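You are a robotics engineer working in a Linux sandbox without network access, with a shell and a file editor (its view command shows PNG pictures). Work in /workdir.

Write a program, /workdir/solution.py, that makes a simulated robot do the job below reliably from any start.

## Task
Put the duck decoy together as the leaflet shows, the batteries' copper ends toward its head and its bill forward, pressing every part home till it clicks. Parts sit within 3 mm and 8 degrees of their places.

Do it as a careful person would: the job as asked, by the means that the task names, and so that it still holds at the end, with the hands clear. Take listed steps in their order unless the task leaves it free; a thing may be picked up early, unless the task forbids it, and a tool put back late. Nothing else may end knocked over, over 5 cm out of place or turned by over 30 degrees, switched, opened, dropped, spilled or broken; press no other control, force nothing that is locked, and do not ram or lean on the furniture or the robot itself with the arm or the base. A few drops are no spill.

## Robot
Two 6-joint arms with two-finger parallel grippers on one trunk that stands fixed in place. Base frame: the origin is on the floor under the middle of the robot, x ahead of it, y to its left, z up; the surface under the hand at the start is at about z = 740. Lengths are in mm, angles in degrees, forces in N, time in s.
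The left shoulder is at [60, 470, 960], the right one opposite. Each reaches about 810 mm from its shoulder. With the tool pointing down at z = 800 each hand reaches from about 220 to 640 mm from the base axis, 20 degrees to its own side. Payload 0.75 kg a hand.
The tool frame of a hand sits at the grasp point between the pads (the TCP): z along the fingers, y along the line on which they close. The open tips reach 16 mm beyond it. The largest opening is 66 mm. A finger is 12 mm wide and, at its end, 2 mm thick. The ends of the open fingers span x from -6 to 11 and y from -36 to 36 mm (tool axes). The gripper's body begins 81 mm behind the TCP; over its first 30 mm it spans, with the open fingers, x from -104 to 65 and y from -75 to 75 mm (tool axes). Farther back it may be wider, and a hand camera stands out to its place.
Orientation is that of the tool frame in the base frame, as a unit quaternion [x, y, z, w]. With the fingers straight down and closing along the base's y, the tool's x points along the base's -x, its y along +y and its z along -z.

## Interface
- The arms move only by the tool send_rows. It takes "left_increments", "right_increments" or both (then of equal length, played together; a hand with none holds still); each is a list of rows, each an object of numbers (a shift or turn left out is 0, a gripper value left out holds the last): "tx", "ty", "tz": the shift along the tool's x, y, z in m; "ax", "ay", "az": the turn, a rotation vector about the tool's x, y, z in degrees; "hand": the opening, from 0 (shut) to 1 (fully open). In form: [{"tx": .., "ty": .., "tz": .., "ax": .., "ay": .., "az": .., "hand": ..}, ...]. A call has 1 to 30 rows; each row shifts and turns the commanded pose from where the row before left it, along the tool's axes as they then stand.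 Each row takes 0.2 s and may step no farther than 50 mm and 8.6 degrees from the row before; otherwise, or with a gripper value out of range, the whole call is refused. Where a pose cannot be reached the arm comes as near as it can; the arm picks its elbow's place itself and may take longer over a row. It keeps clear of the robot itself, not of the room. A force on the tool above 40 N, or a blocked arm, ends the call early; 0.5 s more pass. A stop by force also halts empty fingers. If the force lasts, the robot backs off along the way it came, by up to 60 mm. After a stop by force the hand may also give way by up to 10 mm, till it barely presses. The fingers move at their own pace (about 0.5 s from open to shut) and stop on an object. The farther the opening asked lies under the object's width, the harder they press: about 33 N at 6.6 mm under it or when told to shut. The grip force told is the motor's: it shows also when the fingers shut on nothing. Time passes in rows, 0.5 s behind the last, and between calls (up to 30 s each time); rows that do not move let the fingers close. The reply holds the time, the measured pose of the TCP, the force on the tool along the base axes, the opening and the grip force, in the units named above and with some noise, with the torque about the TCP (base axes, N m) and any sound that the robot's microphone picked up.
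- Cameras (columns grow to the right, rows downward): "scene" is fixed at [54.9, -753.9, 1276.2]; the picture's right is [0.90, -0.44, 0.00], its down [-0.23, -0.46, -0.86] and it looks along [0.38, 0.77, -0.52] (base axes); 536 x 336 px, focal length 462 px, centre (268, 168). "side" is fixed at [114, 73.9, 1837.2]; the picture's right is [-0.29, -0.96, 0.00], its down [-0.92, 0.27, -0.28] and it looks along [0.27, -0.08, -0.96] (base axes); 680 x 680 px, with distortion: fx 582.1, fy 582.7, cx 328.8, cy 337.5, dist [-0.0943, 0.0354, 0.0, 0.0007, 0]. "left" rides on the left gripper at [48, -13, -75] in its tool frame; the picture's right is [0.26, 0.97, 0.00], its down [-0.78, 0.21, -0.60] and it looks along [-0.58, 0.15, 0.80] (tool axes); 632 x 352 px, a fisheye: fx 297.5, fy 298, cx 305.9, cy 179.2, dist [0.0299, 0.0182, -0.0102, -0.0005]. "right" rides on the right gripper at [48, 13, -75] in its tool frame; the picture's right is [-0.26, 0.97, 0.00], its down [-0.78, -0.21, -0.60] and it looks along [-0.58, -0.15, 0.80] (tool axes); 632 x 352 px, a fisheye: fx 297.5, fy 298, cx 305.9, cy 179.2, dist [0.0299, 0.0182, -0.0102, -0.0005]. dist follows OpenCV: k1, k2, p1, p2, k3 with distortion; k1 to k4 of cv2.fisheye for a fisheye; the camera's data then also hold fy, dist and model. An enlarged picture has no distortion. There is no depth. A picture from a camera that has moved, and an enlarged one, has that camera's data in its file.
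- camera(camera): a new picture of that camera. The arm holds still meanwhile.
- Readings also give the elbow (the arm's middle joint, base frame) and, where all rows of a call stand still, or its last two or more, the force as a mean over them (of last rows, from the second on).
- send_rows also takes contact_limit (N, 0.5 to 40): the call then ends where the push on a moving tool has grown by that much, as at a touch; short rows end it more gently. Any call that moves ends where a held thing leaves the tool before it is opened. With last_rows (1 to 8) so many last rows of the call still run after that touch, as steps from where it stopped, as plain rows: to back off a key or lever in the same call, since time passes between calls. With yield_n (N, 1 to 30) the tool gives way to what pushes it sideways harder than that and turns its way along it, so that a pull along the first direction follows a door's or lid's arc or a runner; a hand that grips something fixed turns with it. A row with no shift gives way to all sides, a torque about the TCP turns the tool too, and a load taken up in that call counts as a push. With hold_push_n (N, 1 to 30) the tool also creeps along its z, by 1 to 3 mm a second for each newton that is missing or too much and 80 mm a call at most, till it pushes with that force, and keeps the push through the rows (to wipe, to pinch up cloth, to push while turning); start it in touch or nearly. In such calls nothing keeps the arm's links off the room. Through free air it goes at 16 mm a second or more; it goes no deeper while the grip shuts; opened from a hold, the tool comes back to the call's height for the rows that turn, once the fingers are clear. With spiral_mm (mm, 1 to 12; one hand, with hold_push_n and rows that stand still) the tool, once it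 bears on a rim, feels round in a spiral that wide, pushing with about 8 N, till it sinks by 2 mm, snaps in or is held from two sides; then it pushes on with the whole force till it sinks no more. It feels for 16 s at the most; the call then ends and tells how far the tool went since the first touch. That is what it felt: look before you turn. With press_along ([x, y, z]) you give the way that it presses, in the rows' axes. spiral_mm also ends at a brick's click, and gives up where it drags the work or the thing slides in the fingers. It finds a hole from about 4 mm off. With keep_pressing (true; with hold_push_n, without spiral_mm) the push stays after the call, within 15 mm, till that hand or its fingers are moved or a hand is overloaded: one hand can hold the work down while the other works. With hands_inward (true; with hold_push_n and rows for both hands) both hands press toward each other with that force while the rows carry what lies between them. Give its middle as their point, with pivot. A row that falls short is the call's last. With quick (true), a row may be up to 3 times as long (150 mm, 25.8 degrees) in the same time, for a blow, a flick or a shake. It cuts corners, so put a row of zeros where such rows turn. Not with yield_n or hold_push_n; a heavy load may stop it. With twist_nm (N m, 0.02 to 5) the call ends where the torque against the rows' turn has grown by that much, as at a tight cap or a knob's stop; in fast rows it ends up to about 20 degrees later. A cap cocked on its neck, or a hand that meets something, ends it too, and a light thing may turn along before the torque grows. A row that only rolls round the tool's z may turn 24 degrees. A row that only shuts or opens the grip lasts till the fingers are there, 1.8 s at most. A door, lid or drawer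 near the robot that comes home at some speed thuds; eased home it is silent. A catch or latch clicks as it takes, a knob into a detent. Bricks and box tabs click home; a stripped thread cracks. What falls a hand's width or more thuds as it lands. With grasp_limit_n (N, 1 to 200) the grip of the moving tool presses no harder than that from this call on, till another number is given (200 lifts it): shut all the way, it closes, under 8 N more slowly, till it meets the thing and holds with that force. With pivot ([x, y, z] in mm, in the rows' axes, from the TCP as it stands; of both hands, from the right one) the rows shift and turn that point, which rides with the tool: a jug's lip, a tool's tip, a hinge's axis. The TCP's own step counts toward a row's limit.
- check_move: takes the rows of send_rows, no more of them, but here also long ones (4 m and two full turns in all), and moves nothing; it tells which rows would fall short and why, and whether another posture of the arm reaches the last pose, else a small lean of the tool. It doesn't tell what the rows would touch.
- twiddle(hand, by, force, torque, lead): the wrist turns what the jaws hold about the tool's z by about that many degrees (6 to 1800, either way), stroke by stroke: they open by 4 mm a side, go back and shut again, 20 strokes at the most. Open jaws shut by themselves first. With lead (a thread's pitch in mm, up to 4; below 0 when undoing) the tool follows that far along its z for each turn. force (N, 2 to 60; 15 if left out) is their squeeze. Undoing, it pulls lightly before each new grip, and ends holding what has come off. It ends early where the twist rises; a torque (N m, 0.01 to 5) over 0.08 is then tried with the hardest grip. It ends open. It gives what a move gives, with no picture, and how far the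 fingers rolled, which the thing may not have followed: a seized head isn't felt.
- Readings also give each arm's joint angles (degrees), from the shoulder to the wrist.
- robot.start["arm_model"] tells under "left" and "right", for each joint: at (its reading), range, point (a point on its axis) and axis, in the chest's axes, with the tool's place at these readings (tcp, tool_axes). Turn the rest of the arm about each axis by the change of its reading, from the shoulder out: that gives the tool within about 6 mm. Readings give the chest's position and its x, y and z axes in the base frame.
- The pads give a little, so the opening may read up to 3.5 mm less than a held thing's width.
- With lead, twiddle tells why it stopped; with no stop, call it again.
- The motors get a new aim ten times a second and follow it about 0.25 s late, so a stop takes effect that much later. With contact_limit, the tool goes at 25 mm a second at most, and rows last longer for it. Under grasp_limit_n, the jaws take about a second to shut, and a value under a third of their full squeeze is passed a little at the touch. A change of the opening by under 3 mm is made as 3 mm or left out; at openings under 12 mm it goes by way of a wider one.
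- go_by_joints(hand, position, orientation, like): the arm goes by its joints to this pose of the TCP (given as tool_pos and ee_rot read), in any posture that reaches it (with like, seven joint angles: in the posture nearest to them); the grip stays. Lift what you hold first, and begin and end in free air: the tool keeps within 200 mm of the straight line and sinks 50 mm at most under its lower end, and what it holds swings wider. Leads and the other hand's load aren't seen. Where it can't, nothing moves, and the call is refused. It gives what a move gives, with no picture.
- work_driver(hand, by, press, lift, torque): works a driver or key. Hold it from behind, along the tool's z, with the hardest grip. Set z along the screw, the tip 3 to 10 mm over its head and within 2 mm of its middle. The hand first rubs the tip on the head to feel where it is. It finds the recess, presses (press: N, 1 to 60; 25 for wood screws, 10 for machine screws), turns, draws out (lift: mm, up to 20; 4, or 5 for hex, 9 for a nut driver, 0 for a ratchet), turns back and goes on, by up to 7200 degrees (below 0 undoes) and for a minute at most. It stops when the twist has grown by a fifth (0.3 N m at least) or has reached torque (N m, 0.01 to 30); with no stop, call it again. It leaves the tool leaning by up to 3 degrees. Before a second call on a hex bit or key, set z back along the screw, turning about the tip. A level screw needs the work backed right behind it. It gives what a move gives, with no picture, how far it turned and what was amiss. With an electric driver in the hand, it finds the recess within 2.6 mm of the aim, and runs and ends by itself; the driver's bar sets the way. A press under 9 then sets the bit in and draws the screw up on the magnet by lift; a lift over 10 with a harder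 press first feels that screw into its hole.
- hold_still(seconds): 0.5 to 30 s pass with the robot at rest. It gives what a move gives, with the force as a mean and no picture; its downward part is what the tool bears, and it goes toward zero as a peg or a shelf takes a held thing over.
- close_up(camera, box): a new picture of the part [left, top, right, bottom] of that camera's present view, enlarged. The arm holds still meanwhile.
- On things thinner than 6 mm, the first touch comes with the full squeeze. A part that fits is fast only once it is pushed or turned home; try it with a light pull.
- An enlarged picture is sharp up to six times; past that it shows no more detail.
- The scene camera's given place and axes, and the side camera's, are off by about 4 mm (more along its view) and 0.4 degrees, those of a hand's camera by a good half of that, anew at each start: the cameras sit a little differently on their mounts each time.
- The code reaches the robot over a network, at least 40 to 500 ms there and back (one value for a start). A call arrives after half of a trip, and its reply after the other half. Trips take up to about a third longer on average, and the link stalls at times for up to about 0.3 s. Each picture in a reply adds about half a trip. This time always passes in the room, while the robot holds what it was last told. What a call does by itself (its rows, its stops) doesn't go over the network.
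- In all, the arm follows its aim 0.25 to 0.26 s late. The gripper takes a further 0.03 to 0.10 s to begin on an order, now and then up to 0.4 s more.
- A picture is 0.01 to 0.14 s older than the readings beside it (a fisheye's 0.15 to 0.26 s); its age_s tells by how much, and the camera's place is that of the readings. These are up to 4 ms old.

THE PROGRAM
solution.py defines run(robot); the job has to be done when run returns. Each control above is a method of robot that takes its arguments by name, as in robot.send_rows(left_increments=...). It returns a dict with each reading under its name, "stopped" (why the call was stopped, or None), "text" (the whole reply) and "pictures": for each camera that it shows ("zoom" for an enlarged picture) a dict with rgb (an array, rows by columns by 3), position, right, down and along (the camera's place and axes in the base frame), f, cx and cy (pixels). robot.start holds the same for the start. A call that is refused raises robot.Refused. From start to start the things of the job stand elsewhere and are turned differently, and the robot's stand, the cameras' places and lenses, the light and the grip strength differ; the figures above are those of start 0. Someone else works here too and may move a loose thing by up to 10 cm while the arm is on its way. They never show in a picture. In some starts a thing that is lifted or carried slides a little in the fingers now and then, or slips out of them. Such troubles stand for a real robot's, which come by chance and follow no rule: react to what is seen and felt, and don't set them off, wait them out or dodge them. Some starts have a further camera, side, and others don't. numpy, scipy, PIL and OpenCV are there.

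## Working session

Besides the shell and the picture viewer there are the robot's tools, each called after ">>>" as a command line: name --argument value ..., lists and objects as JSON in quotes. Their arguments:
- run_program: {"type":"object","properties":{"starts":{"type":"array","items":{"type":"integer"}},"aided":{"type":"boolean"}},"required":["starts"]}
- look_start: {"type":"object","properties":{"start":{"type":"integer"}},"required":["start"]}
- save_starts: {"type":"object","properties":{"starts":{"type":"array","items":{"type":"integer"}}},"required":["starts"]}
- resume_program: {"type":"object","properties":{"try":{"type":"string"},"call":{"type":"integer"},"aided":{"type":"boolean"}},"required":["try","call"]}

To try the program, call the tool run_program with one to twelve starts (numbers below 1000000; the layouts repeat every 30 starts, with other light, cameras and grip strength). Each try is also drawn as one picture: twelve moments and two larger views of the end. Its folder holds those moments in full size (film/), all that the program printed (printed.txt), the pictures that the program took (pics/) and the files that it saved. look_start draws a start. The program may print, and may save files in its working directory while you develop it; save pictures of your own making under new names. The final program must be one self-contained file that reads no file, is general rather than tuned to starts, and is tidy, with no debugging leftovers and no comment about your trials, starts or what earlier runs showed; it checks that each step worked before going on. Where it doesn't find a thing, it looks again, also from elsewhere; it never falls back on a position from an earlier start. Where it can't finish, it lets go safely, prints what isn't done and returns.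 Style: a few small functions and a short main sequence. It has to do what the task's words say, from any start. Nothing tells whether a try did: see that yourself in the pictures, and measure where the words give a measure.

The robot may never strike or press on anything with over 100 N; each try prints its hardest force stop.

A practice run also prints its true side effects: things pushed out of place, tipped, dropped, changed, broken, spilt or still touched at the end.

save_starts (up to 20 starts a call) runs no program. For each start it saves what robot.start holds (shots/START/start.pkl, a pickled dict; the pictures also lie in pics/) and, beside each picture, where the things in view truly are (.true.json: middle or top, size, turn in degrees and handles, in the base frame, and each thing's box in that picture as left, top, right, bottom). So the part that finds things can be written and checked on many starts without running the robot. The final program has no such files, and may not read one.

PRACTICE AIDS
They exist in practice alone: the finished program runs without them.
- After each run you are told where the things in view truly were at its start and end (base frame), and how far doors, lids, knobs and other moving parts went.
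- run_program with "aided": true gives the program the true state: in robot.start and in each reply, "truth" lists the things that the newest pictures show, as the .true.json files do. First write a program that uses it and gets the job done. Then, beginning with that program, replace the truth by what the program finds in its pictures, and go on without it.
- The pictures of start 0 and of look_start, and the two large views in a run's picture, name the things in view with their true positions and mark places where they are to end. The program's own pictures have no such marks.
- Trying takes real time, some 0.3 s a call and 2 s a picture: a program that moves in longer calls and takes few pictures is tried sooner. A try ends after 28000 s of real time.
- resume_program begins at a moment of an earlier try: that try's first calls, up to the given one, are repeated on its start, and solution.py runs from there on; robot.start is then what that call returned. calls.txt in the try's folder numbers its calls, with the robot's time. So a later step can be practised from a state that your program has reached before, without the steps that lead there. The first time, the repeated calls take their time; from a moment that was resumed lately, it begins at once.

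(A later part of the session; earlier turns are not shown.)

```bash
cd /workdir/src; cat c_models.py d_arm.py
```

```text
# ---------------------------------------------------------------- what the things look like

# A tint is the change of colour from outside an edge to inside it.
LIGHT, DARK, RED, ANY = (.58, .58, .58), (-.58, -.58, -.58), (.8, -.5, -.3), (0, 0, 0)
COPPER, YELLOW, GREEN, BLUE = (.8, -.2, -.6), (.45, .35, -.8), (-.75, .65, .1), (-.6, -.6, .5)
PAPER = (-.6, -.1, .8)
RIM, TABLE = 866, -126  # the height of the bay's rim over the floor, and the table's top in the duck's frame


@lru_cache(None)
def hand_shape(width):
    """Fingers at this opening, rail, cameras and wrist, in the tool frame."""
    w = width / 2
    finger = np.vstack([rect((-2.8, 7.4), (w, w + 1), 16), rect((-16.7, 15.8), (w + 3, w + 19.4), -25),
                        rect((-26, 28), (w + 3, w + 27), -50), rect((-26, 28), (w + 3, w + 27), -70)])
    return Shape([Solid(finger), Solid(finger * [1, -1, 1])] + [Solid(box(*sides)) for sides in (
        ((-20, 20), (-75, 75), (-92, -70)), ((52, 65), (-26, 26), (-95, -78)),
        ((-110, -45), (-25, 25), (-130, -84)), ((-38, 25), (-28, 28), (-230, -92)))])


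@lru_cache(None)
def hand_points(width):
    """Points on the hand, close together on the fingers' ends."""
    fine = Shape(hand_shape(width).solids[:2]).skin(4.)
    return np.vstack([fine[fine[:, 2] > -28], hand_shape(width).skin(14.)])


def duck_shape():
    """The body, from the middle of the bay's rim, x toward the breast."""
    ribs = [(-156, 4, -6, -14), (-120, 32, -5, -45), (-74, 51, -4, -80), (-30, 59, -4, -92), (30, 61, -4, -96),
            (74, 56, -4, -93), (110, 43, -8, -84), (135, 24, -20, -68), (146, 4, -38, -48)]
    hull = np.vstack([ring(0, (x, 0, (top + low) / 2), wide, (top - low) / 2, 12) for x, wide, top, low in ribs])
    x, y = hull[:, 0], hull[:, 1]
    flank = np.vstack([hull[(abs(x) <= 74) & (y > 31)], box((-74, 74), (31, 34), (-80, 0))])
    solids = [Solid(flank), Solid(flank * [1, -1, 1]), Solid(hull[x <= -74]), Solid(hull[x >= 74]),
              Solid(box((71, 74), (-34, 34), (-35, 0))), Solid(box((-74, -71), (-34, 34), (-35, 0))),
              Solid(box((-74, 74), (-34, 34), (-90, -36))), Solid(rod(2, (107, 0, 0), (-20, 1.4), 18.2)),
              Solid(box((-62, 92), (-52, 52), (TABLE, TABLE + 6)))]
    for side in (1, -1):
        solids += [Solid(rod(1, (37.2, 0, -41.8), (side * 56, side * 71.8), 9.9), DARK),
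                   Solid(rod(1, (37.2, 0, -41.8), (side * 71, side * 88.8), 3.9), ANY)]
    lines = [(rect((-71, 71), (-31, 31), 0), DARK), (ring(2, (107, 0, 1.8), 11.3), DARK),
             (ring(2, (107, 0, 1.8), 18.5), ANY), (rect((66.3, 70.3), (-9, 9), -7), LIGHT),
             (rect((-41.9, -37.9), (-9, 9), -7), LIGHT), (rect((-66.7, -46.9), (-15.9, 15.9), -23.6), LIGHT),
             (rect((-19, -4.6), (19.8, 22.6), -33.3), LIGHT), (rect((-27.6, 3.9), (-5.7, 5.7), -30), LIGHT),
             (rect((24.3, 55.9), (-5.7, 5.7), -30), LIGHT), (rect((47.8, 62.2), (19.8, 22.6), -33.3), RED),
             (rect((53.6, 56.4), (14, 28.4), -33.3), RED)]
    lines += [(rect((-58, -55.6), (y - .8, y + .8), -33.1), LIGHT) for y in (-7.5, -2.5, 2.5, 7.5)]
    return Shape(solids, lines)


def head_shape():
    """From the middle of the collar's underside, x toward the bill."""
    ball = np.vstack([ring(0, (np.sin(a), 0, 0), np.cos(a), n=24) for a in np.radians(range(-84, 85, 12))])
    bill = [ring(0, (26, 0, 39.4), 12.3, 11.1), ring(0, (70.8, 0, 28.1), 4.4, 3.9), ring(0, (73.8, 0, 27.6), 2.1)]
    return Shape([Solid(ball * [31.2, 20.3, 22.7] + [6.2, 0, 40.2], GREEN), Solid(np.vstack(bill), YELLOW),
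                  Solid(np.r_[ring(2, (0, 0, 5), 17.5), ring(2, (0, 0, 32), 14.5)], GREEN),
                  Solid(rod(2, (0, 0, 0), (0, 5), 18.3), LIGHT),
                  Solid(np.r_[rod(2, (0, 0, 0), (-14, 0), 10.9), ring(2, (0, 0, -16), 8.9)], DARK)],
                 [(ring(1, (18, y, 47), 3), DARK) for y in (-18.4, 18.4)])


def hatch_shape():
    """From the middle of the plate's underside."""
    chevron = np.array([(-.8, 28, 3.7), (8.1, 0, 3.7), (-.8, -28, 3.7), (.8, -28, 3.7), (9.7, 0, 3.7), (.8, 28, 3.7)])
    return Shape([Solid(box((-75, 75), (-35, 35), (0, 2.9))), Solid(box((-70, 70), (-30, 30), (-7, 0))),
                  Solid(box((-23.5, 23.5), (-6, 6), (3, 18)))],
                 [(rect((-75, 75), (-35, 35), 3), ANY), (rect((-23.4, 23.4), (-5.7, 5.7), 18.2), ANY)]
                 + [((chevron + [x, 0, 0]) * [end, 1, 1], DARK) for x in (28, 42, 56) for end in (1, -1)])


def wing_shape():
    """From the hub's mouth, y toward the tip, z out of the brown side."""
    outline = [(8.4, 34), (29.4, 47), (40.4, 73), (41.4, 119), (35.4, 166), (21.4, 199), (7.4, 215), (-.6, 219),
               (-8.6, 217), (-14.6, 211), (-29.6, 184), (-39.6, 145), (-42.6, 95), (-36.6, 58), (-8.6, 34)]
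    return Shape([Solid(np.r_[rod(1, (0, 0, 0), (0, 42.4), 7.8), ring(1, (0, 52, 0), 3)], DARK),
                  Solid([(x, y, z) for x, y in outline for z in (-1.7, 1.5)], ANY)],
                 [(rect((-37.3, -8.8), (58.7, 115.7), 1.7), BLUE)])


DUCK, HEAD, HATCH, WING = duck_shape(), head_shape(), hatch_shape(), wing_shape()
BATTERY = Shape([Solid(np.r_[rod(0, (0, 0, 0), (-24.4, 7), 12.9), ring(0, (-25, 0, 0), 12.3)], DARK),
                 Solid(np.r_[rod(0, (0, 0, 0), (7, 22.9), 12.9), ring(0, (23.5, 0, 0), 12.3)], COPPER)],
                [(ring(0, (-25.1, 0, 0), 10), LIGHT), (ring(0, (24.8, 0, 0), 3.5), ANY)])
RECEIVER = Shape([Solid(box((-6.8, 6.8), (-12.8, 12.8), (-12, 12)), YELLOW)], [(rect((-4, 4), (-9, 9), 12.5), DARK)])
LEAFLET = Shape([Solid(np.r_[rect((0, 193), (-210, 210), 0), rect((135, 139), (-210, 210), 265)])],
                [(np.array([(0, -210, 1), (0, 210, 1), (135, 210, 265), (135, -210, 265)]) + [-.5, 0, .3], PAPER)])
# To keep clear of, in the duck's frame: the receiver's socket, the block, the wings' pads, the wall, the neighbours.
FIXTURES = Shape([Solid(box((115, 164), (-153, -104), (TABLE, TABLE + 22))),
                  Solid(box((420, 450), (-2000, 2000), (TABLE, 600)))]
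                 + [Solid(box(x, np.multiply(y, side), z)) for side in (1, -1) for x, y, z in (
                     ((-66.7, -46.9), (13.4, 15.9), (-36, -23.6)), ((-141, -71), (198, 305), (TABLE, TABLE + 17)),
                     ((-400, 450), (495, 2000), (TABLE, TABLE + 50)), ((145, 450), (600, 2000), (TABLE, 145)))])
# The robot's own stand, in the base frame.
STAND = Shape([Solid(box((-400, 185), (-640, 640), (700, 838)))]
              + [Solid(rod(2, (60, y, 0), (838, 1000), 85)) for y in (-470, 470)])


# ---------------------------------------------------------------- the arms

LOWEST, HIGHEST = np.array([-120, -90, 14, -172, 12, -172]), np.array([130, 69, 160, 172, 123, 172])
UPPER_ARM, FOREARM, HAND = np.array([59.55, 0, 300]), 300., 199.75
SWING = np.array([6, 4, 6, 10, 10, 10])  # what the joints can follow in one row
STIFFNESS = np.array([4, 6, 5, 1.6, 2.2, 1.6])  # N m a degree
WIDEST = 66.


def about_y(angle):
    c, s = np.cos(np.radians(angle)), np.sin(np.radians(angle))
    return np.array([[c, 0, s], [0, 1, 0], [-s, 0, c]])


def about_z(angle):
    c, s = np.cos(np.radians(angle)), np.sin(np.radians(angle))
    return np.array([[c, -s, 0], [s, c, 0], [0, 0, 1]])


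class Arm:
    """One arm. Its joint angles q are the true ones: the readings plus the errors found by calibration."""

    def __init__(self, robot, name):
        self.robot, self.name, self.side = robot, name, 1 if name == "right" else -1
        self.shoulder = np.array([60, -470 * self.side, 960.])
        self.error = np.zeros(12)  # of the six joints, then the nudge of the camera on its mount
        self.way = np.zeros(6)  # the way in which each joint last moved
        self.held, self.clicks, self.adrift = None, 0, True  # held is a part and its pose in the tool frame
        self.note(robot.start)
        self.aim, self.lens = self.read, robot.start["pictures"][name]
        self.mount = View(self.lens, self).mount

    q = property(lambda self: self.read + self.error[:6])
    tool = property(lambda self: self.forward(self.q))

    def links(self, q):
        """The elbow's place, the wrist's place and the tool's pose."""
        R = about_z(self.side * q[0]) @ about_y(q[1])
        elbow, R = self.shoulder + R @ UPPER_ARM, R @ about_y(q[2])
        wrist = elbow + FOREARM * R[:, 2]
        R = R @ about_z(self.side * q[3]) @ about_y(q[4]) @ about_z(self.side * q[5])
        return elbow, wrist, pose(R, wrist + HAND * R[:, 2])

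    def forward(self, q):
        return self.links(q)[2]

    def joints(self, T):
        """The joint angles for a tool pose, or for an array of them."""
        x, y, z = np.moveaxis(T[..., :3, 3] - HAND * T[..., :3, 2] - self.shoulder, -1, 0)
        upper, kink = np.linalg.norm(UPPER_ARM), np.arctan2(UPPER_ARM[0], UPPER_ARM[2])
        bend = np.arccos(np.clip((x * x + y * y + z * z - upper ** 2 - FOREARM ** 2) / (2 * upper * FOREARM), -1, 1))
        pan = np.arctan2(y, x)
        lean = np.arctan2(np.hypot(x, y), z) - np.arctan2(np.sin(bend), upper / FOREARM + np.cos(bend))
        x, y, z = np.moveaxis(T[..., :3, :3], (-2, -1), (0, 1))
        x, y = np.cos(pan) * x + np.sin(pan) * y, np.cos(pan) * y - np.sin(pan) * x
        x, z = np.cos(lean + bend) * x - np.sin(lean + bend) * z, np.cos(lean + bend) * z + np.sin(lean + bend) * x
        wrist = np.arctan2(y[2], x[2]), np.arccos(np.clip(z[2], -1, 1)), np.arctan2(z[1], -z[0])
        q = np.degrees(np.stack([pan, lean - kink, bend + kink, *wrist], axis=-1))
        return q * [self.side, 1, 1, self.side, 1, self.side]

    def spare(self, T):
        """How far the joints are from their limits at a tool pose; below 0 it is out of reach."""
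        q = self.joints(T) - self.error[:6]
        return np.minimum((q - LOWEST) / [1, 1, 2.5, 1, 1, 1], HIGHEST - q).min(-1)

    def note(self, reply):
        def reading(what):
            return reply[f"{self.name}_{what}"]
        self.read = self.joints(pose(Rotation.from_quat(reading("ee_rot")).as_matrix(), reading("tool_pos")))
        self.width, self.force, self.angles = reading("grip_width"), np.array(reading("force")), reading("joint angles")

    def send(self, rows):
        """Plays rows, and counts the clicks that are heard."""
        for k in range(0, len(rows), 30):
            reply = self.robot.send_rows(**{self.name + "_increments": rows[k:k + 30]})
            self.note(reply)
            self.clicks += any(sound in str(reply.get("heard")) for sound in ("snap", "click"))
            if reply["stopped"]:
                self.aim, self.adrift = self.read, True
                raise Trouble(f"the {self.name} arm was stopped: {reply['stopped']}")

    def anchor(self):
        """Makes the commanded pose known again, in free air."""
        T = self.forward(self.read)
        self.note(self.robot.go_by_joints(hand=self.name, position=T[:3, 3].tolist(), like=self.angles,
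                                          orientation=Rotation.from_matrix(T[:3, :3]).as_quat().tolist()))
        self.aim, self.adrift = self.joints(T), False

    def rows(self, aims, step):
        """The rows that take the commanded joint angles through these."""
        rows = []
        for aim in aims:
            n, excess = int(np.max(np.abs(aim - self.aim) / SWING)) + 1, 2
            while excess > 1:
                poses = [self.forward(q) for q in np.linspace(self.aim, aim, n + 1)]
                moves = np.array([gap(inv(A) @ B, np.eye(4)) for A, B in zip(poses, poses[1:])])
                excess = np.max(np.linalg.norm(moves.reshape(-1, 2, 3), axis=2) / [step, min(8, step / 4)])
                n = max(n + 1, int(n * excess))
            moves[:, :3] /= 1000
            rows += [dict(zip(("tx", "ty", "tz", "ax", "ay", "az"), move.tolist())) for move in moves]
            self.aim = aim
        return rows

    def slack(self, q):
        """By how much each joint sags under its command, and by how much friction holds it back."""
        elbow, wrist, _ = self.links(q)
        load = (np.hypot(*(elbow - self.shoulder)[:2]) * .6 + np.hypot(*(wrist - self.shoulder)[:2])) / 72
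        return np.array([0, .2 + .15 * load, .4, 0, 0, 0]), np.array([.12, .2 + .1 * load, .35, .15, .2, .15])

    def move(self, path, step):
        """Moves through these joint angles, with commands that lead by the joints' sag and friction."""
        aims, last = [], self.q
        for q in path:
            self.way = np.where(np.abs(q - last) > .15, np.sign(q - last), self.way)
            sag, friction = self.slack(q)
            aims.append(q - self.error[:6] - sag + self.way * friction)
            last = np.where(np.abs(q - last) > .15, q, last)
        self.send(self.rows(aims, step) + [{}])

    def line(self, T):
        """Joint angles along the straight way to T; what the hand holds turns about its own origin."""
        grip = self.held[1] if self.held else np.eye(4)
        start, way = self.tool @ grip, gap(T @ grip, self.tool @ grip)
        n = int(np.max(apart(T, self.tool) / [10, 4])) + 1
        poses = np.array([nudge(start, way * k / n) @ inv(grip) for k in range(n + 1)])
        if self.spare(poses[1:]).min() > -1 and np.abs(np.diff(self.joints(poses), axis=0)).max() < 25:
            return self.joints(poses[1:])

    def straight(self, T, step=15.):
        path = self.line(T)
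        if path is None:
            raise Trouble(f"the {self.name} arm cannot go straight on from here")
        self.move(path, step)

    def settle(self, T, tolerance=.6):
        """Works off what friction has left of the way to T."""
        goal = self.joints(T)
        for _ in range(7):
            if np.all(apart(self.tool, T) < [tolerance, tolerance]):
                break
            miss = goal - self.q
            miss *= np.abs(miss) > np.array([.05, .05, .06, .12, .12, .4]) * tolerance / .6
            back = np.sign(miss) * (np.sign(miss) != self.way) * self.slack(goal)[1]
            self.way = np.where(miss, np.sign(miss), self.way)
            self.send(self.rows([self.aim + miss + 1.2 * back], 30) + [{}])

    def lean(self, rest, point, force):
        """Leads the command rest by what makes the soft joints push on a point with this force."""
        at = carry(inv(self.tool), point)
        slopes = [(carry(self.forward(self.q + d / 100), at) - point) * 100 for d in np.eye(6)]
        self.send(self.rows([rest + np.degrees(slopes @ force) / 1000 / STIFFNESS], 6) + [{}])

    def grip(self, width):
        self.send([{"hand": min(width / WIDEST, 1.)}, {}])

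    def look(self, point, radius, covers=()):
        """A view of the ball round a point."""
        X = carry(inv(self.tool @ self.mount), point)
        off = np.arctan2(np.hypot(*X[:2]), X[2])
        centre = unit(X[:2]) * off * (1 + .04 * off ** 2) * self.lens["f"] + [self.lens["cx"], self.lens["cy"]]
        size, half = self.lens["rgb"].shape[1::-1], np.arctan(radius / np.linalg.norm(X)) * self.lens["f"]
        centre = np.clip(centre, 0, size)
        corners = np.clip([centre - half, centre + half], 0, size).astype(int)
        picture = self.robot.close_up(camera=self.name, box=corners.ravel().tolist())["pictures"]["zoom"]
        return View(picture, self, covers)
```

```bash
cd /workdir/src; cat e_bench.py f_parts.py g_plan.py
```

```text
# ---------------------------------------------------------------- the bench: where things are, and the free ways

class Bench:
    def __init__(self, robot):
        self.robot, self.arms = robot, [Arm(robot, "right"), Arm(robot, "left")]
        self.duck, self.leaflet, self.parts, self.sightings = None, None, [], []
        self.random = np.random.default_rng(0)

    @property
    def table(self):
        return self.duck[2, 3] + TABLE

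    def things(self, *but):
        """Shapes and poses of what has been found on the bench."""
        but += tuple(arm.held[0] for arm in self.arms if arm.held)
        return ([(shape, T) for shape, T in ((DUCK, self.duck), (LEAFLET, self.leaflet)) if T is not None]
                + [(part.shape, part.place.pose) for part in self.parts if part.place and part not in but])

    def room(self, points, *but, limit=30., table=True):
        """How near the points come to anything, up to limit."""
        if self.duck is None:
            return min(limit, points[:, 2].min() - RIM - 135)
        if table:
            limit = min(limit, points[:, 2].min() - self.table)
        zones = [(FIXTURES, self.duck), (STAND, np.eye(4))]
        if self.leaflet is None:
            zones += [(LEAFLET, self.duck @ shift(145, y, TABLE)) for y in (-90, 90)]
        for shape, T in self.things(*but) + zones:
            limit = shape.distance(T, points, limit)
        return limit

    def clearance(self, arm, q, width=None, *but, limit=30.):
        """How near the arm's hand and forearm come to anything."""
        elbow, wrist, tool = arm.links(q)
        hand = carry(tool, hand_points(round(arm.width if width is None else width)))
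        forearm = self.room(np.linspace(elbow, wrist, 10), *but, limit=limit + 40) - 40
        return self.room(hand, *but, limit=forearm)

    def all_clearance(self, arm, q, limit=30.):
        """The same with what the hand holds."""
        free = self.clearance(arm, q, limit=limit)
        if arm.held:
            part, grip = arm.held
            free = self.room(carry(arm.forward(q) @ grip, part.shape.skin()), limit=free)
        return free

    def travel(self, arm, goal):
        """Takes the arm to these joint angles through free air."""
        if arm.adrift:
            arm.anchor()
        ends = [(arm.forward(q)[:3, 3], self.all_clearance(arm, q) - 2) for q in (arm.q, goal)]

        def free(q):
            need = min([25] + [room + .2 * np.linalg.norm(arm.forward(q)[:3, 3] - at) for at, room in ends])
            return self.all_clearance(arm, q) >= need

        for attempt in range(200):
            rise = np.outer(self.random.uniform(0, min(attempt * 4, 45), 2), [0, -1, 0, 0, 0, 0])
            vias = np.array([arm.q, goal]) + rise + self.random.normal(0, attempt / 10, (2, 6))
            stops = [arm.q, *np.clip(vias, LOWEST, HIGHEST), goal]
            path = [q for a, b in zip(stops, stops[1:])
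                    for q in np.linspace(a, b, int(np.max(np.abs(b - a) / [2, 2, 2, 4, 4, 6])) + 2)[1:]]
            if all(free(path[k]) for k in self.random.permutation(len(path))):
                return arm.move(stops[1:], 45)
        raise Trouble(f"there is no free way for the {arm.name} arm")

    def use(self, arm):
        """Gets the other arm out of this one's way."""
        for other in self.arms:
            if other is not arm and other.q[0] > -25:
                self.travel(other, np.array([-35, -20, 105, 0, 95, 0.]))
        return arm

    def viewpoints(self, arm, target, distances, slant=50, room=45, count=60):
        """Joint angles from which the arm's camera sees the target past its fingers."""
        found, ray = [], arm.mount[:3, :3] @ unit(np.array([0, -.33, 1]))
        for _ in range(3000):
            lean = turn(z=self.random.uniform(-180, 180)) @ turn(y=180 - slant * self.random.uniform() ** .5)
            camera = shift(*target) @ lean @ turn(z=self.random.uniform(-180, 180))
            camera = camera @ shift(z=-self.random.uniform(*distances))
            tool = camera @ turn(*np.degrees(np.cross(ray, [0, 0, 1]))) @ shift(*-arm.mount[:3, 3])
            if arm.spare(tool) > 5 and self.clearance(arm, arm.joints(tool), WIDEST, limit=room) >= room:
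                if not any(shape.hides(T, camera[:3, 3], [target + [0, 0, 20]])[0] for shape, T in self.things()[:2]):
                    found.append(arm.joints(tool))
            if len(found) == count:
                break
        return found

    def view_from(self, arm, q, target, radius, covers=()):
        self.travel(self.use(arm), q)
        return arm.look(target, radius, covers)

    def view_of(self, target, radius, distances, but=(), toward=np.zeros(3)):
        """A view of the target from a posture near the present one, if possible from the side toward; or None."""
        for slant, arm in product((55 if toward.any() else 25, 60), self.arms[::1 if target[1] < 0 else -1]):
            spots = self.viewpoints(arm, target, distances, slant, 35, 12)
            if spots:
                eyes = unit(np.array([(arm.forward(q) @ arm.mount)[:3, 3] for q in spots]) - target)
                way = np.abs(spots - arm.q) @ [1, 1, 1, .5, .5, .3]
                return self.view_from(arm, spots[np.argmin(way - 400 * eyes @ toward)], target, radius, self.things(*but))

    def find_duck(self):
        """Looks over the bench until the body's bay shows."""
        guesses = [shift(x, y, RIM) @ turn(z=yaw)
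                   for x, y, yaw in product((380, 450, 520), range(-320, 401, 60), range(-9, 10, 3))]
        for y, arm in product((0, -200, 200, 0, -350, 350), self.arms):
            target = np.array([450, y, RIM])
            spots = y * arm.side < 150 and self.viewpoints(arm, target, (350, 430), 35, count=15)
            if spots:
                view = self.view_from(arm, min(spots, key=lambda q: np.abs(q - arm.q).sum()), target, 260)
                shown = [T for T in guesses if view.shows(T[None, :3, 3])[0]]
                match = best_fit(DUCK, [view], search(DUCK, view, shown, 70, 8), [20, 20, 20, 5, 5, 5])
                print('  first', arm.name, y, '%.2f' % match.share, match.count)  #dev
                if match.share > .78 and match.count > 170:
                    self.duck, self.sightings = shift(*match.pose[:2, 3], RIM), [(view, view.inward @ match.pose)]
                    return self.calibrate()
        raise Trouble("the duck's body is not in sight")

    def sight_duck(self, view):
        """Finds the duck in a view and learns from it."""
        axis = self.duck[:3, 3] - view.eye
        guesses = [nudge(self.duck, np.r_[axis * k, unit(axis) * a]) for k in (0, -.06, .06) for a in range(-9, 10, 3)]
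        found = [self.duck] + search(DUCK, view, guesses, np.linalg.norm(axis) / 6, 4)
        match = best_fit(DUCK, [view], found, [10, 10, 10, 4, 4, 4])
        print('  sight', view.arm.name, '%.2f' % match.share, match.count)  #dev
        if match.share > .72:
            self.sightings.append((view, view.inward @ match.pose))
            self.calibrate()

    def calibrate(self):
        """Fits the duck's pose and both arms' errors to all sightings of the duck."""
        usual = np.tile([.6, .6, .6, 2, 2, 3, 2, 2, 2, .25, .25, .25], 2)

        def misfit(x):
            duck, errors = shift(*x[:3]) @ turn(z=x[3]), dict(zip(self.arms, x[4:].reshape(2, 12)))
            each = [gap(v.poses(errors[v.arm])[1] @ T, duck) / [.4, .4, .4, .25, .25, .25] for v, T in self.sightings]
            return np.r_[np.ravel(each), (x[2] - RIM) / 2, x[4:] / usual]

        x = np.r_[self.duck[:3, 3], gap(self.duck, np.eye(4))[5], self.arms[0].error, self.arms[1].error]
        x = least_squares(misfit, x, loss="soft_l1", f_scale=2, max_nfev=20).x
        self.duck, self.arms[0].error, self.arms[1].error = shift(*x[:3]) @ turn(z=x[3]), x[4:16], x[16:]
        off = np.abs(misfit(x)[:6 * len(self.sightings)]).reshape(-1, 6).max(1)
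        self.misfit = off  #dev
        if len(off) > 5 and off.max() > 6:
            print('  dropped', off)  #dev
            del self.sightings[off.argmax()]
            self.calibrate()

    def learn_arm(self, arm):
        """Views the duck from postures as unlike as may be, which shows the arm's errors."""
        chosen, target = [arm.q], carry(self.duck, (15, 0, 0))
        for count, distances, slant in ((7, (190, 330), 50), (3, (190, 330), 50), (5, (300, 450), 65)):
            spots = self.viewpoints(arm, target, distances, slant, count=120)
            for _ in range(count if spots else 0):
                chosen.append(max(spots, key=lambda q: np.linalg.norm((chosen - q) * [3, 2, 2, 1, 2, .5], axis=1).min()))
            for q in sorted(chosen[-count:] if spots else [], key=lambda q: q[3]):
                self.sight_duck(self.view_from(arm, q, target, 110))
            if sum(view.arm is arm for view, _ in self.sightings) >= 7:
                return
        raise Trouble(f"the {arm.name} hand's camera does not make out the duck")


# ---------------------------------------------------------------- the parts

UP = np.array([0, 0, 1.])
FAN = [turn(y=pitch) for pitch in range(-45, 46, 15)]
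PLAY = 8  # the jaws open this much wider than a part
Grasp = namedtuple("Grasp", "tool width firm")  # tool is in the part's frame; only a firm grasp serves for fitting
# Where a part can be. In a seat or hole, out leads out of it; the part is past its mouth, and then clear, so far out.
Place = namedtuple("Place", "pose out mouth clear toll", defaults=(0 * UP, 0, 0, 0))


def grasps(frames, reach, width, firm=True):
    """The fingers come down each frame's z and close along its y, with their tips so far past its origin."""
    return [Grasp(F @ turn(y=180) @ turn(z=flip) @ shift(-2.3, 0, reach - 16), width, firm)
            for F in frames for flip in (0, 180)]


class Part:
    """A part with its grasps, its poses at rest on the table, and the turns that leave it the same (twins)."""

    def __init__(self, name, shape, tint, holds, rests, seat, twins=(np.eye(4),), loose=(), side=0):
        self.name, self.shape, self.tint, self.seat, self.twins, self.loose = name, shape, tint, seat, twins, loose
        self.grasps = [g for g in holds if shape.distance(inv(g.tool), hand_points(g.width + PLAY), 2) >= 1.8]
        rests = [T @ shift(*-shape.middle) for T in rests]
        self.rests = [shift(z=-carry(T, shape.points)[:, 2].min()) @ T for T in rests]
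        self.side, self.place, self.firm, self.home = side, None, True, False


def battery(x):
    holds = grasps(FAN, 6, 26) + grasps([turn(z=90) @ F for F in FAN], 6, 50, False)
    return Part("battery", BATTERY, DARK, holds, [np.eye(4)], Place(shift(x, 0, -16.6), UP, 24, 48),
                [turn(x=roll) for roll in (0, -8, 8, -16, 16)])


def receiver():
    holds = grasps([shift(z=z) @ turn(y=pitch) for z in (0, 4) for pitch in range(-135, 136, 15)], 2, 26)
    holds += grasps([turn(y=face) @ turn(z=90) @ F for face in (-90, 90) for F in FAN], 2, 25, False)
    return Part("receiver", RECEIVER, YELLOW, holds, [turn(y=90), np.eye(4)], Place(shift(-56.8, 0, -21.5), UP, 11, 52),
                [np.eye(4), turn(z=180)])


def hatch():
    holds = [g for yaw, width in ((0, 12), (90, 47))
             for g in grasps([shift(z=12) @ turn(z=yaw) @ F for F in FAN], 4.5, width)]
    return Part("hatch", HATCH, DARK, holds, [np.eye(4)], Place(np.eye(4), UP, 7, 30), [np.eye(4), turn(z=180)])


def head():
    neck = [shift(z=9.5) @ turn(z=side * around) @ turn(y=90 - min(rise, (around - 80) * .8))
            for side in (1, -1) for around in (60, 75, 90, 100, 110, 120, 135, 150) for rise in (-40, -20, 0, 20, 40)]
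    holds = grasps(np.unique(neck, axis=0), 6, 35) + grasps([shift(6, 0, 40) @ F for F in FAN], 10, 41)
    holds += grasps([shift(46, 0, 34.4) @ turn(y=14) @ turn(x=side) @ F for side in (90, -90) for F in FAN], 6, 17, False)
    seat = Place(shift(107, 0, 1.8), UP, 16, 36)
    return Part("head", HEAD, GREEN, holds, [turn(x=87), turn(x=-87)], seat,
                loose=[seat._replace(pose=seat.pose @ turn(z=yaw)) for yaw in range(0, 360, 15)])


def wing(side):
    """The leaflet shows the left wing (side 1) brown side up, and the right one white side up."""
    hub = [shift(y=19) @ turn(y=roll) @ turn(x=pitch) @ turn(z=90)
           for roll in range(0, 360, 15) for pitch in (-30, -15, 0, 15) if abs(roll % 180 - 90) > 20]
    seat = Place(shift(37.2, side * 72.4, -41.8) @ turn(x=90 - side * 90), np.array([0, side, 0.]), 17, 36)
    return Part("wing", WING, PAPER, grasps(hub, 9, 15), [np.eye(4), turn(y=180)], seat,
                loose=[seat._replace(pose=seat.pose @ shift(y=3) @ turn(y=roll)) for roll in range(0, 360, 15)], side=side)


# ---------------------------------------------------------------- planning: which hand takes a part how, and where to

BACK = 60  # the hand comes at a part, and leaves it, from this far along its fingers


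def in_base(bench, place, toll=0.):
    return place._replace(pose=bench.duck @ place.pose, out=bench.duck[:3, :3] @ place.out, toll=toll)


def free_spots(bench, part, count=500):
    """Places on the table where the part can be put down to be taken anew."""
    spots = []
    for x, y, yaw in bench.random.uniform([-150, -380, 0], [90, 380, 360], (count, 3)):
        T = bench.duck @ shift(x, y, TABLE) @ turn(z=yaw) @ part.rests[bench.random.integers(len(part.rests))]
        room = bench.room(carry(T, part.shape.skin(14.)), part, table=False)
        if room > 12 and x > part.shape.radius - 190:
            spots.append(Place(T, toll=(30 - room) / 6 + abs(y) / 200))
    return spots


def reach_costs(bench, arm, places, twins, holds):
    """The cost of each hold at each twin of each place, as far as the arm's joints and the table's top tell."""
    T = np.array([p.pose for p in places])[:, None, None] @ np.array(twins)[:, None] @ np.array([g.tool for g in holds])
    lift = np.array([shift(*p.out * p.clear) for p in places])[:, None, None]
    spare = np.min([arm.spare(X) for X in (T, T @ shift(z=-BACK), lift @ T)], axis=0)
    corners = np.array([hand_shape(g.width + PLAY).points for g in holds])
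    height = np.einsum("pthi,hni->pthn", T[..., 2, :3], corners).min(-1) + T[..., 2, 3] - bench.table
    fit_for = np.array([[g.firm or not p.mouth for g in holds] for p in places])[:, None]
    return np.where((spare > 2) & (height > .8) & fit_for, np.maximum(12 - spare, 0) ** 2 / 16, np.inf)


def room_cost(bench, part, arm, grasp, place, twin):
    """The cost of how near the hand comes to things when it takes or leaves the part at a place."""
    T = place.pose @ twin @ grasp.tool
    away = shift(*place.out * place.clear) @ T if place.clear else T @ shift(z=-BACK)
    room = bench.clearance(arm, arm.joints(T), grasp.width + PLAY, part, limit=8)
    for X in (T @ shift(z=-BACK / 2), T @ shift(z=-BACK), away):
        if room > .5:
            room = min(room, bench.clearance(arm, arm.joints(X), grasp.width + PLAY, part, limit=16) / 2)
    room = min(room, bench.room(carry(away @ inv(grasp.tool), part.shape.skin()), part, limit=8))
    return 12 / room - 1.5 if room > .5 else np.inf


def cheapest_chain(bench, part, between):
    """Links the part's place, or the hand that has it, to its seat by holds and places in between."""
    holder = [arm for arm in bench.arms if arm.held]
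    holds = part.grasps + [Grasp(inv(arm.held[1]), round(arm.width + 1), part.firm) for arm in holder]
    places = [in_base(bench, part.seat), part.place or Place(np.eye(4))] + between
    cost = np.concatenate([reach_costs(bench, arm, places, part.twins, holds) for arm in bench.arms], axis=2)
    hands, n = list(product(bench.arms, holds)), len(places)
    start = n + len(holds) * (bench.arms.index(holder[0]) + 1) - 1 if holder else 1
    if holder:
        cost[:, :, len(holds) * (2 - bench.arms.index(holder[0])) - 1] = cost[1] = np.inf
    checked, graph = set(), np.zeros((n + len(hands),) * 2)
    tolls = np.array([[6 + place.toll / 2] for place in places])
    for _ in range(1500):
        graph[:n, n:] = cost.min(1) + tolls
        total, nearer = dijkstra(graph, directed=False, indices=0, return_predecessors=True)
        if np.isinf(total[start]):
            break
        chain = [start]
        while chain[-1]:
            chain.append(nearer[chain[-1]])
        links = [(min(pair), cost[min(pair), :, max(pair) - n].argmin(), max(pair) - n) for pair in zip(chain, chain[1:])]
        if checked.issuperset(links):
            return total[start], [(*hands[h], places[p]._replace(pose=places[p].pose @ part.twins[t])) for p, t, h in links]
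        for p, t, h in set(links) - checked:
            cost[p, t, h] += room_cost(bench, part, *hands[h], places[p], part.twins[t])
            checked.add((p, t, h))
    return np.inf, None


def plan(bench, part):
    """The steps (arm, grasp, place) by which the part is taken and put, in turn, till it is in its seat."""
    between = [in_base(bench, place, 2.) for place in part.loose]
    cost, steps = cheapest_chain(bench, part, between)
    if cost > (40 if part.loose else 26):
        cost, steps = min((cost, steps), cheapest_chain(bench, part, between + free_spots(bench, part)), key=lambda c: c[0])
    if steps is None:
        raise Trouble(f"no hand can take the {part.name} to its seat")
    bench.cost = cost
    return steps
```

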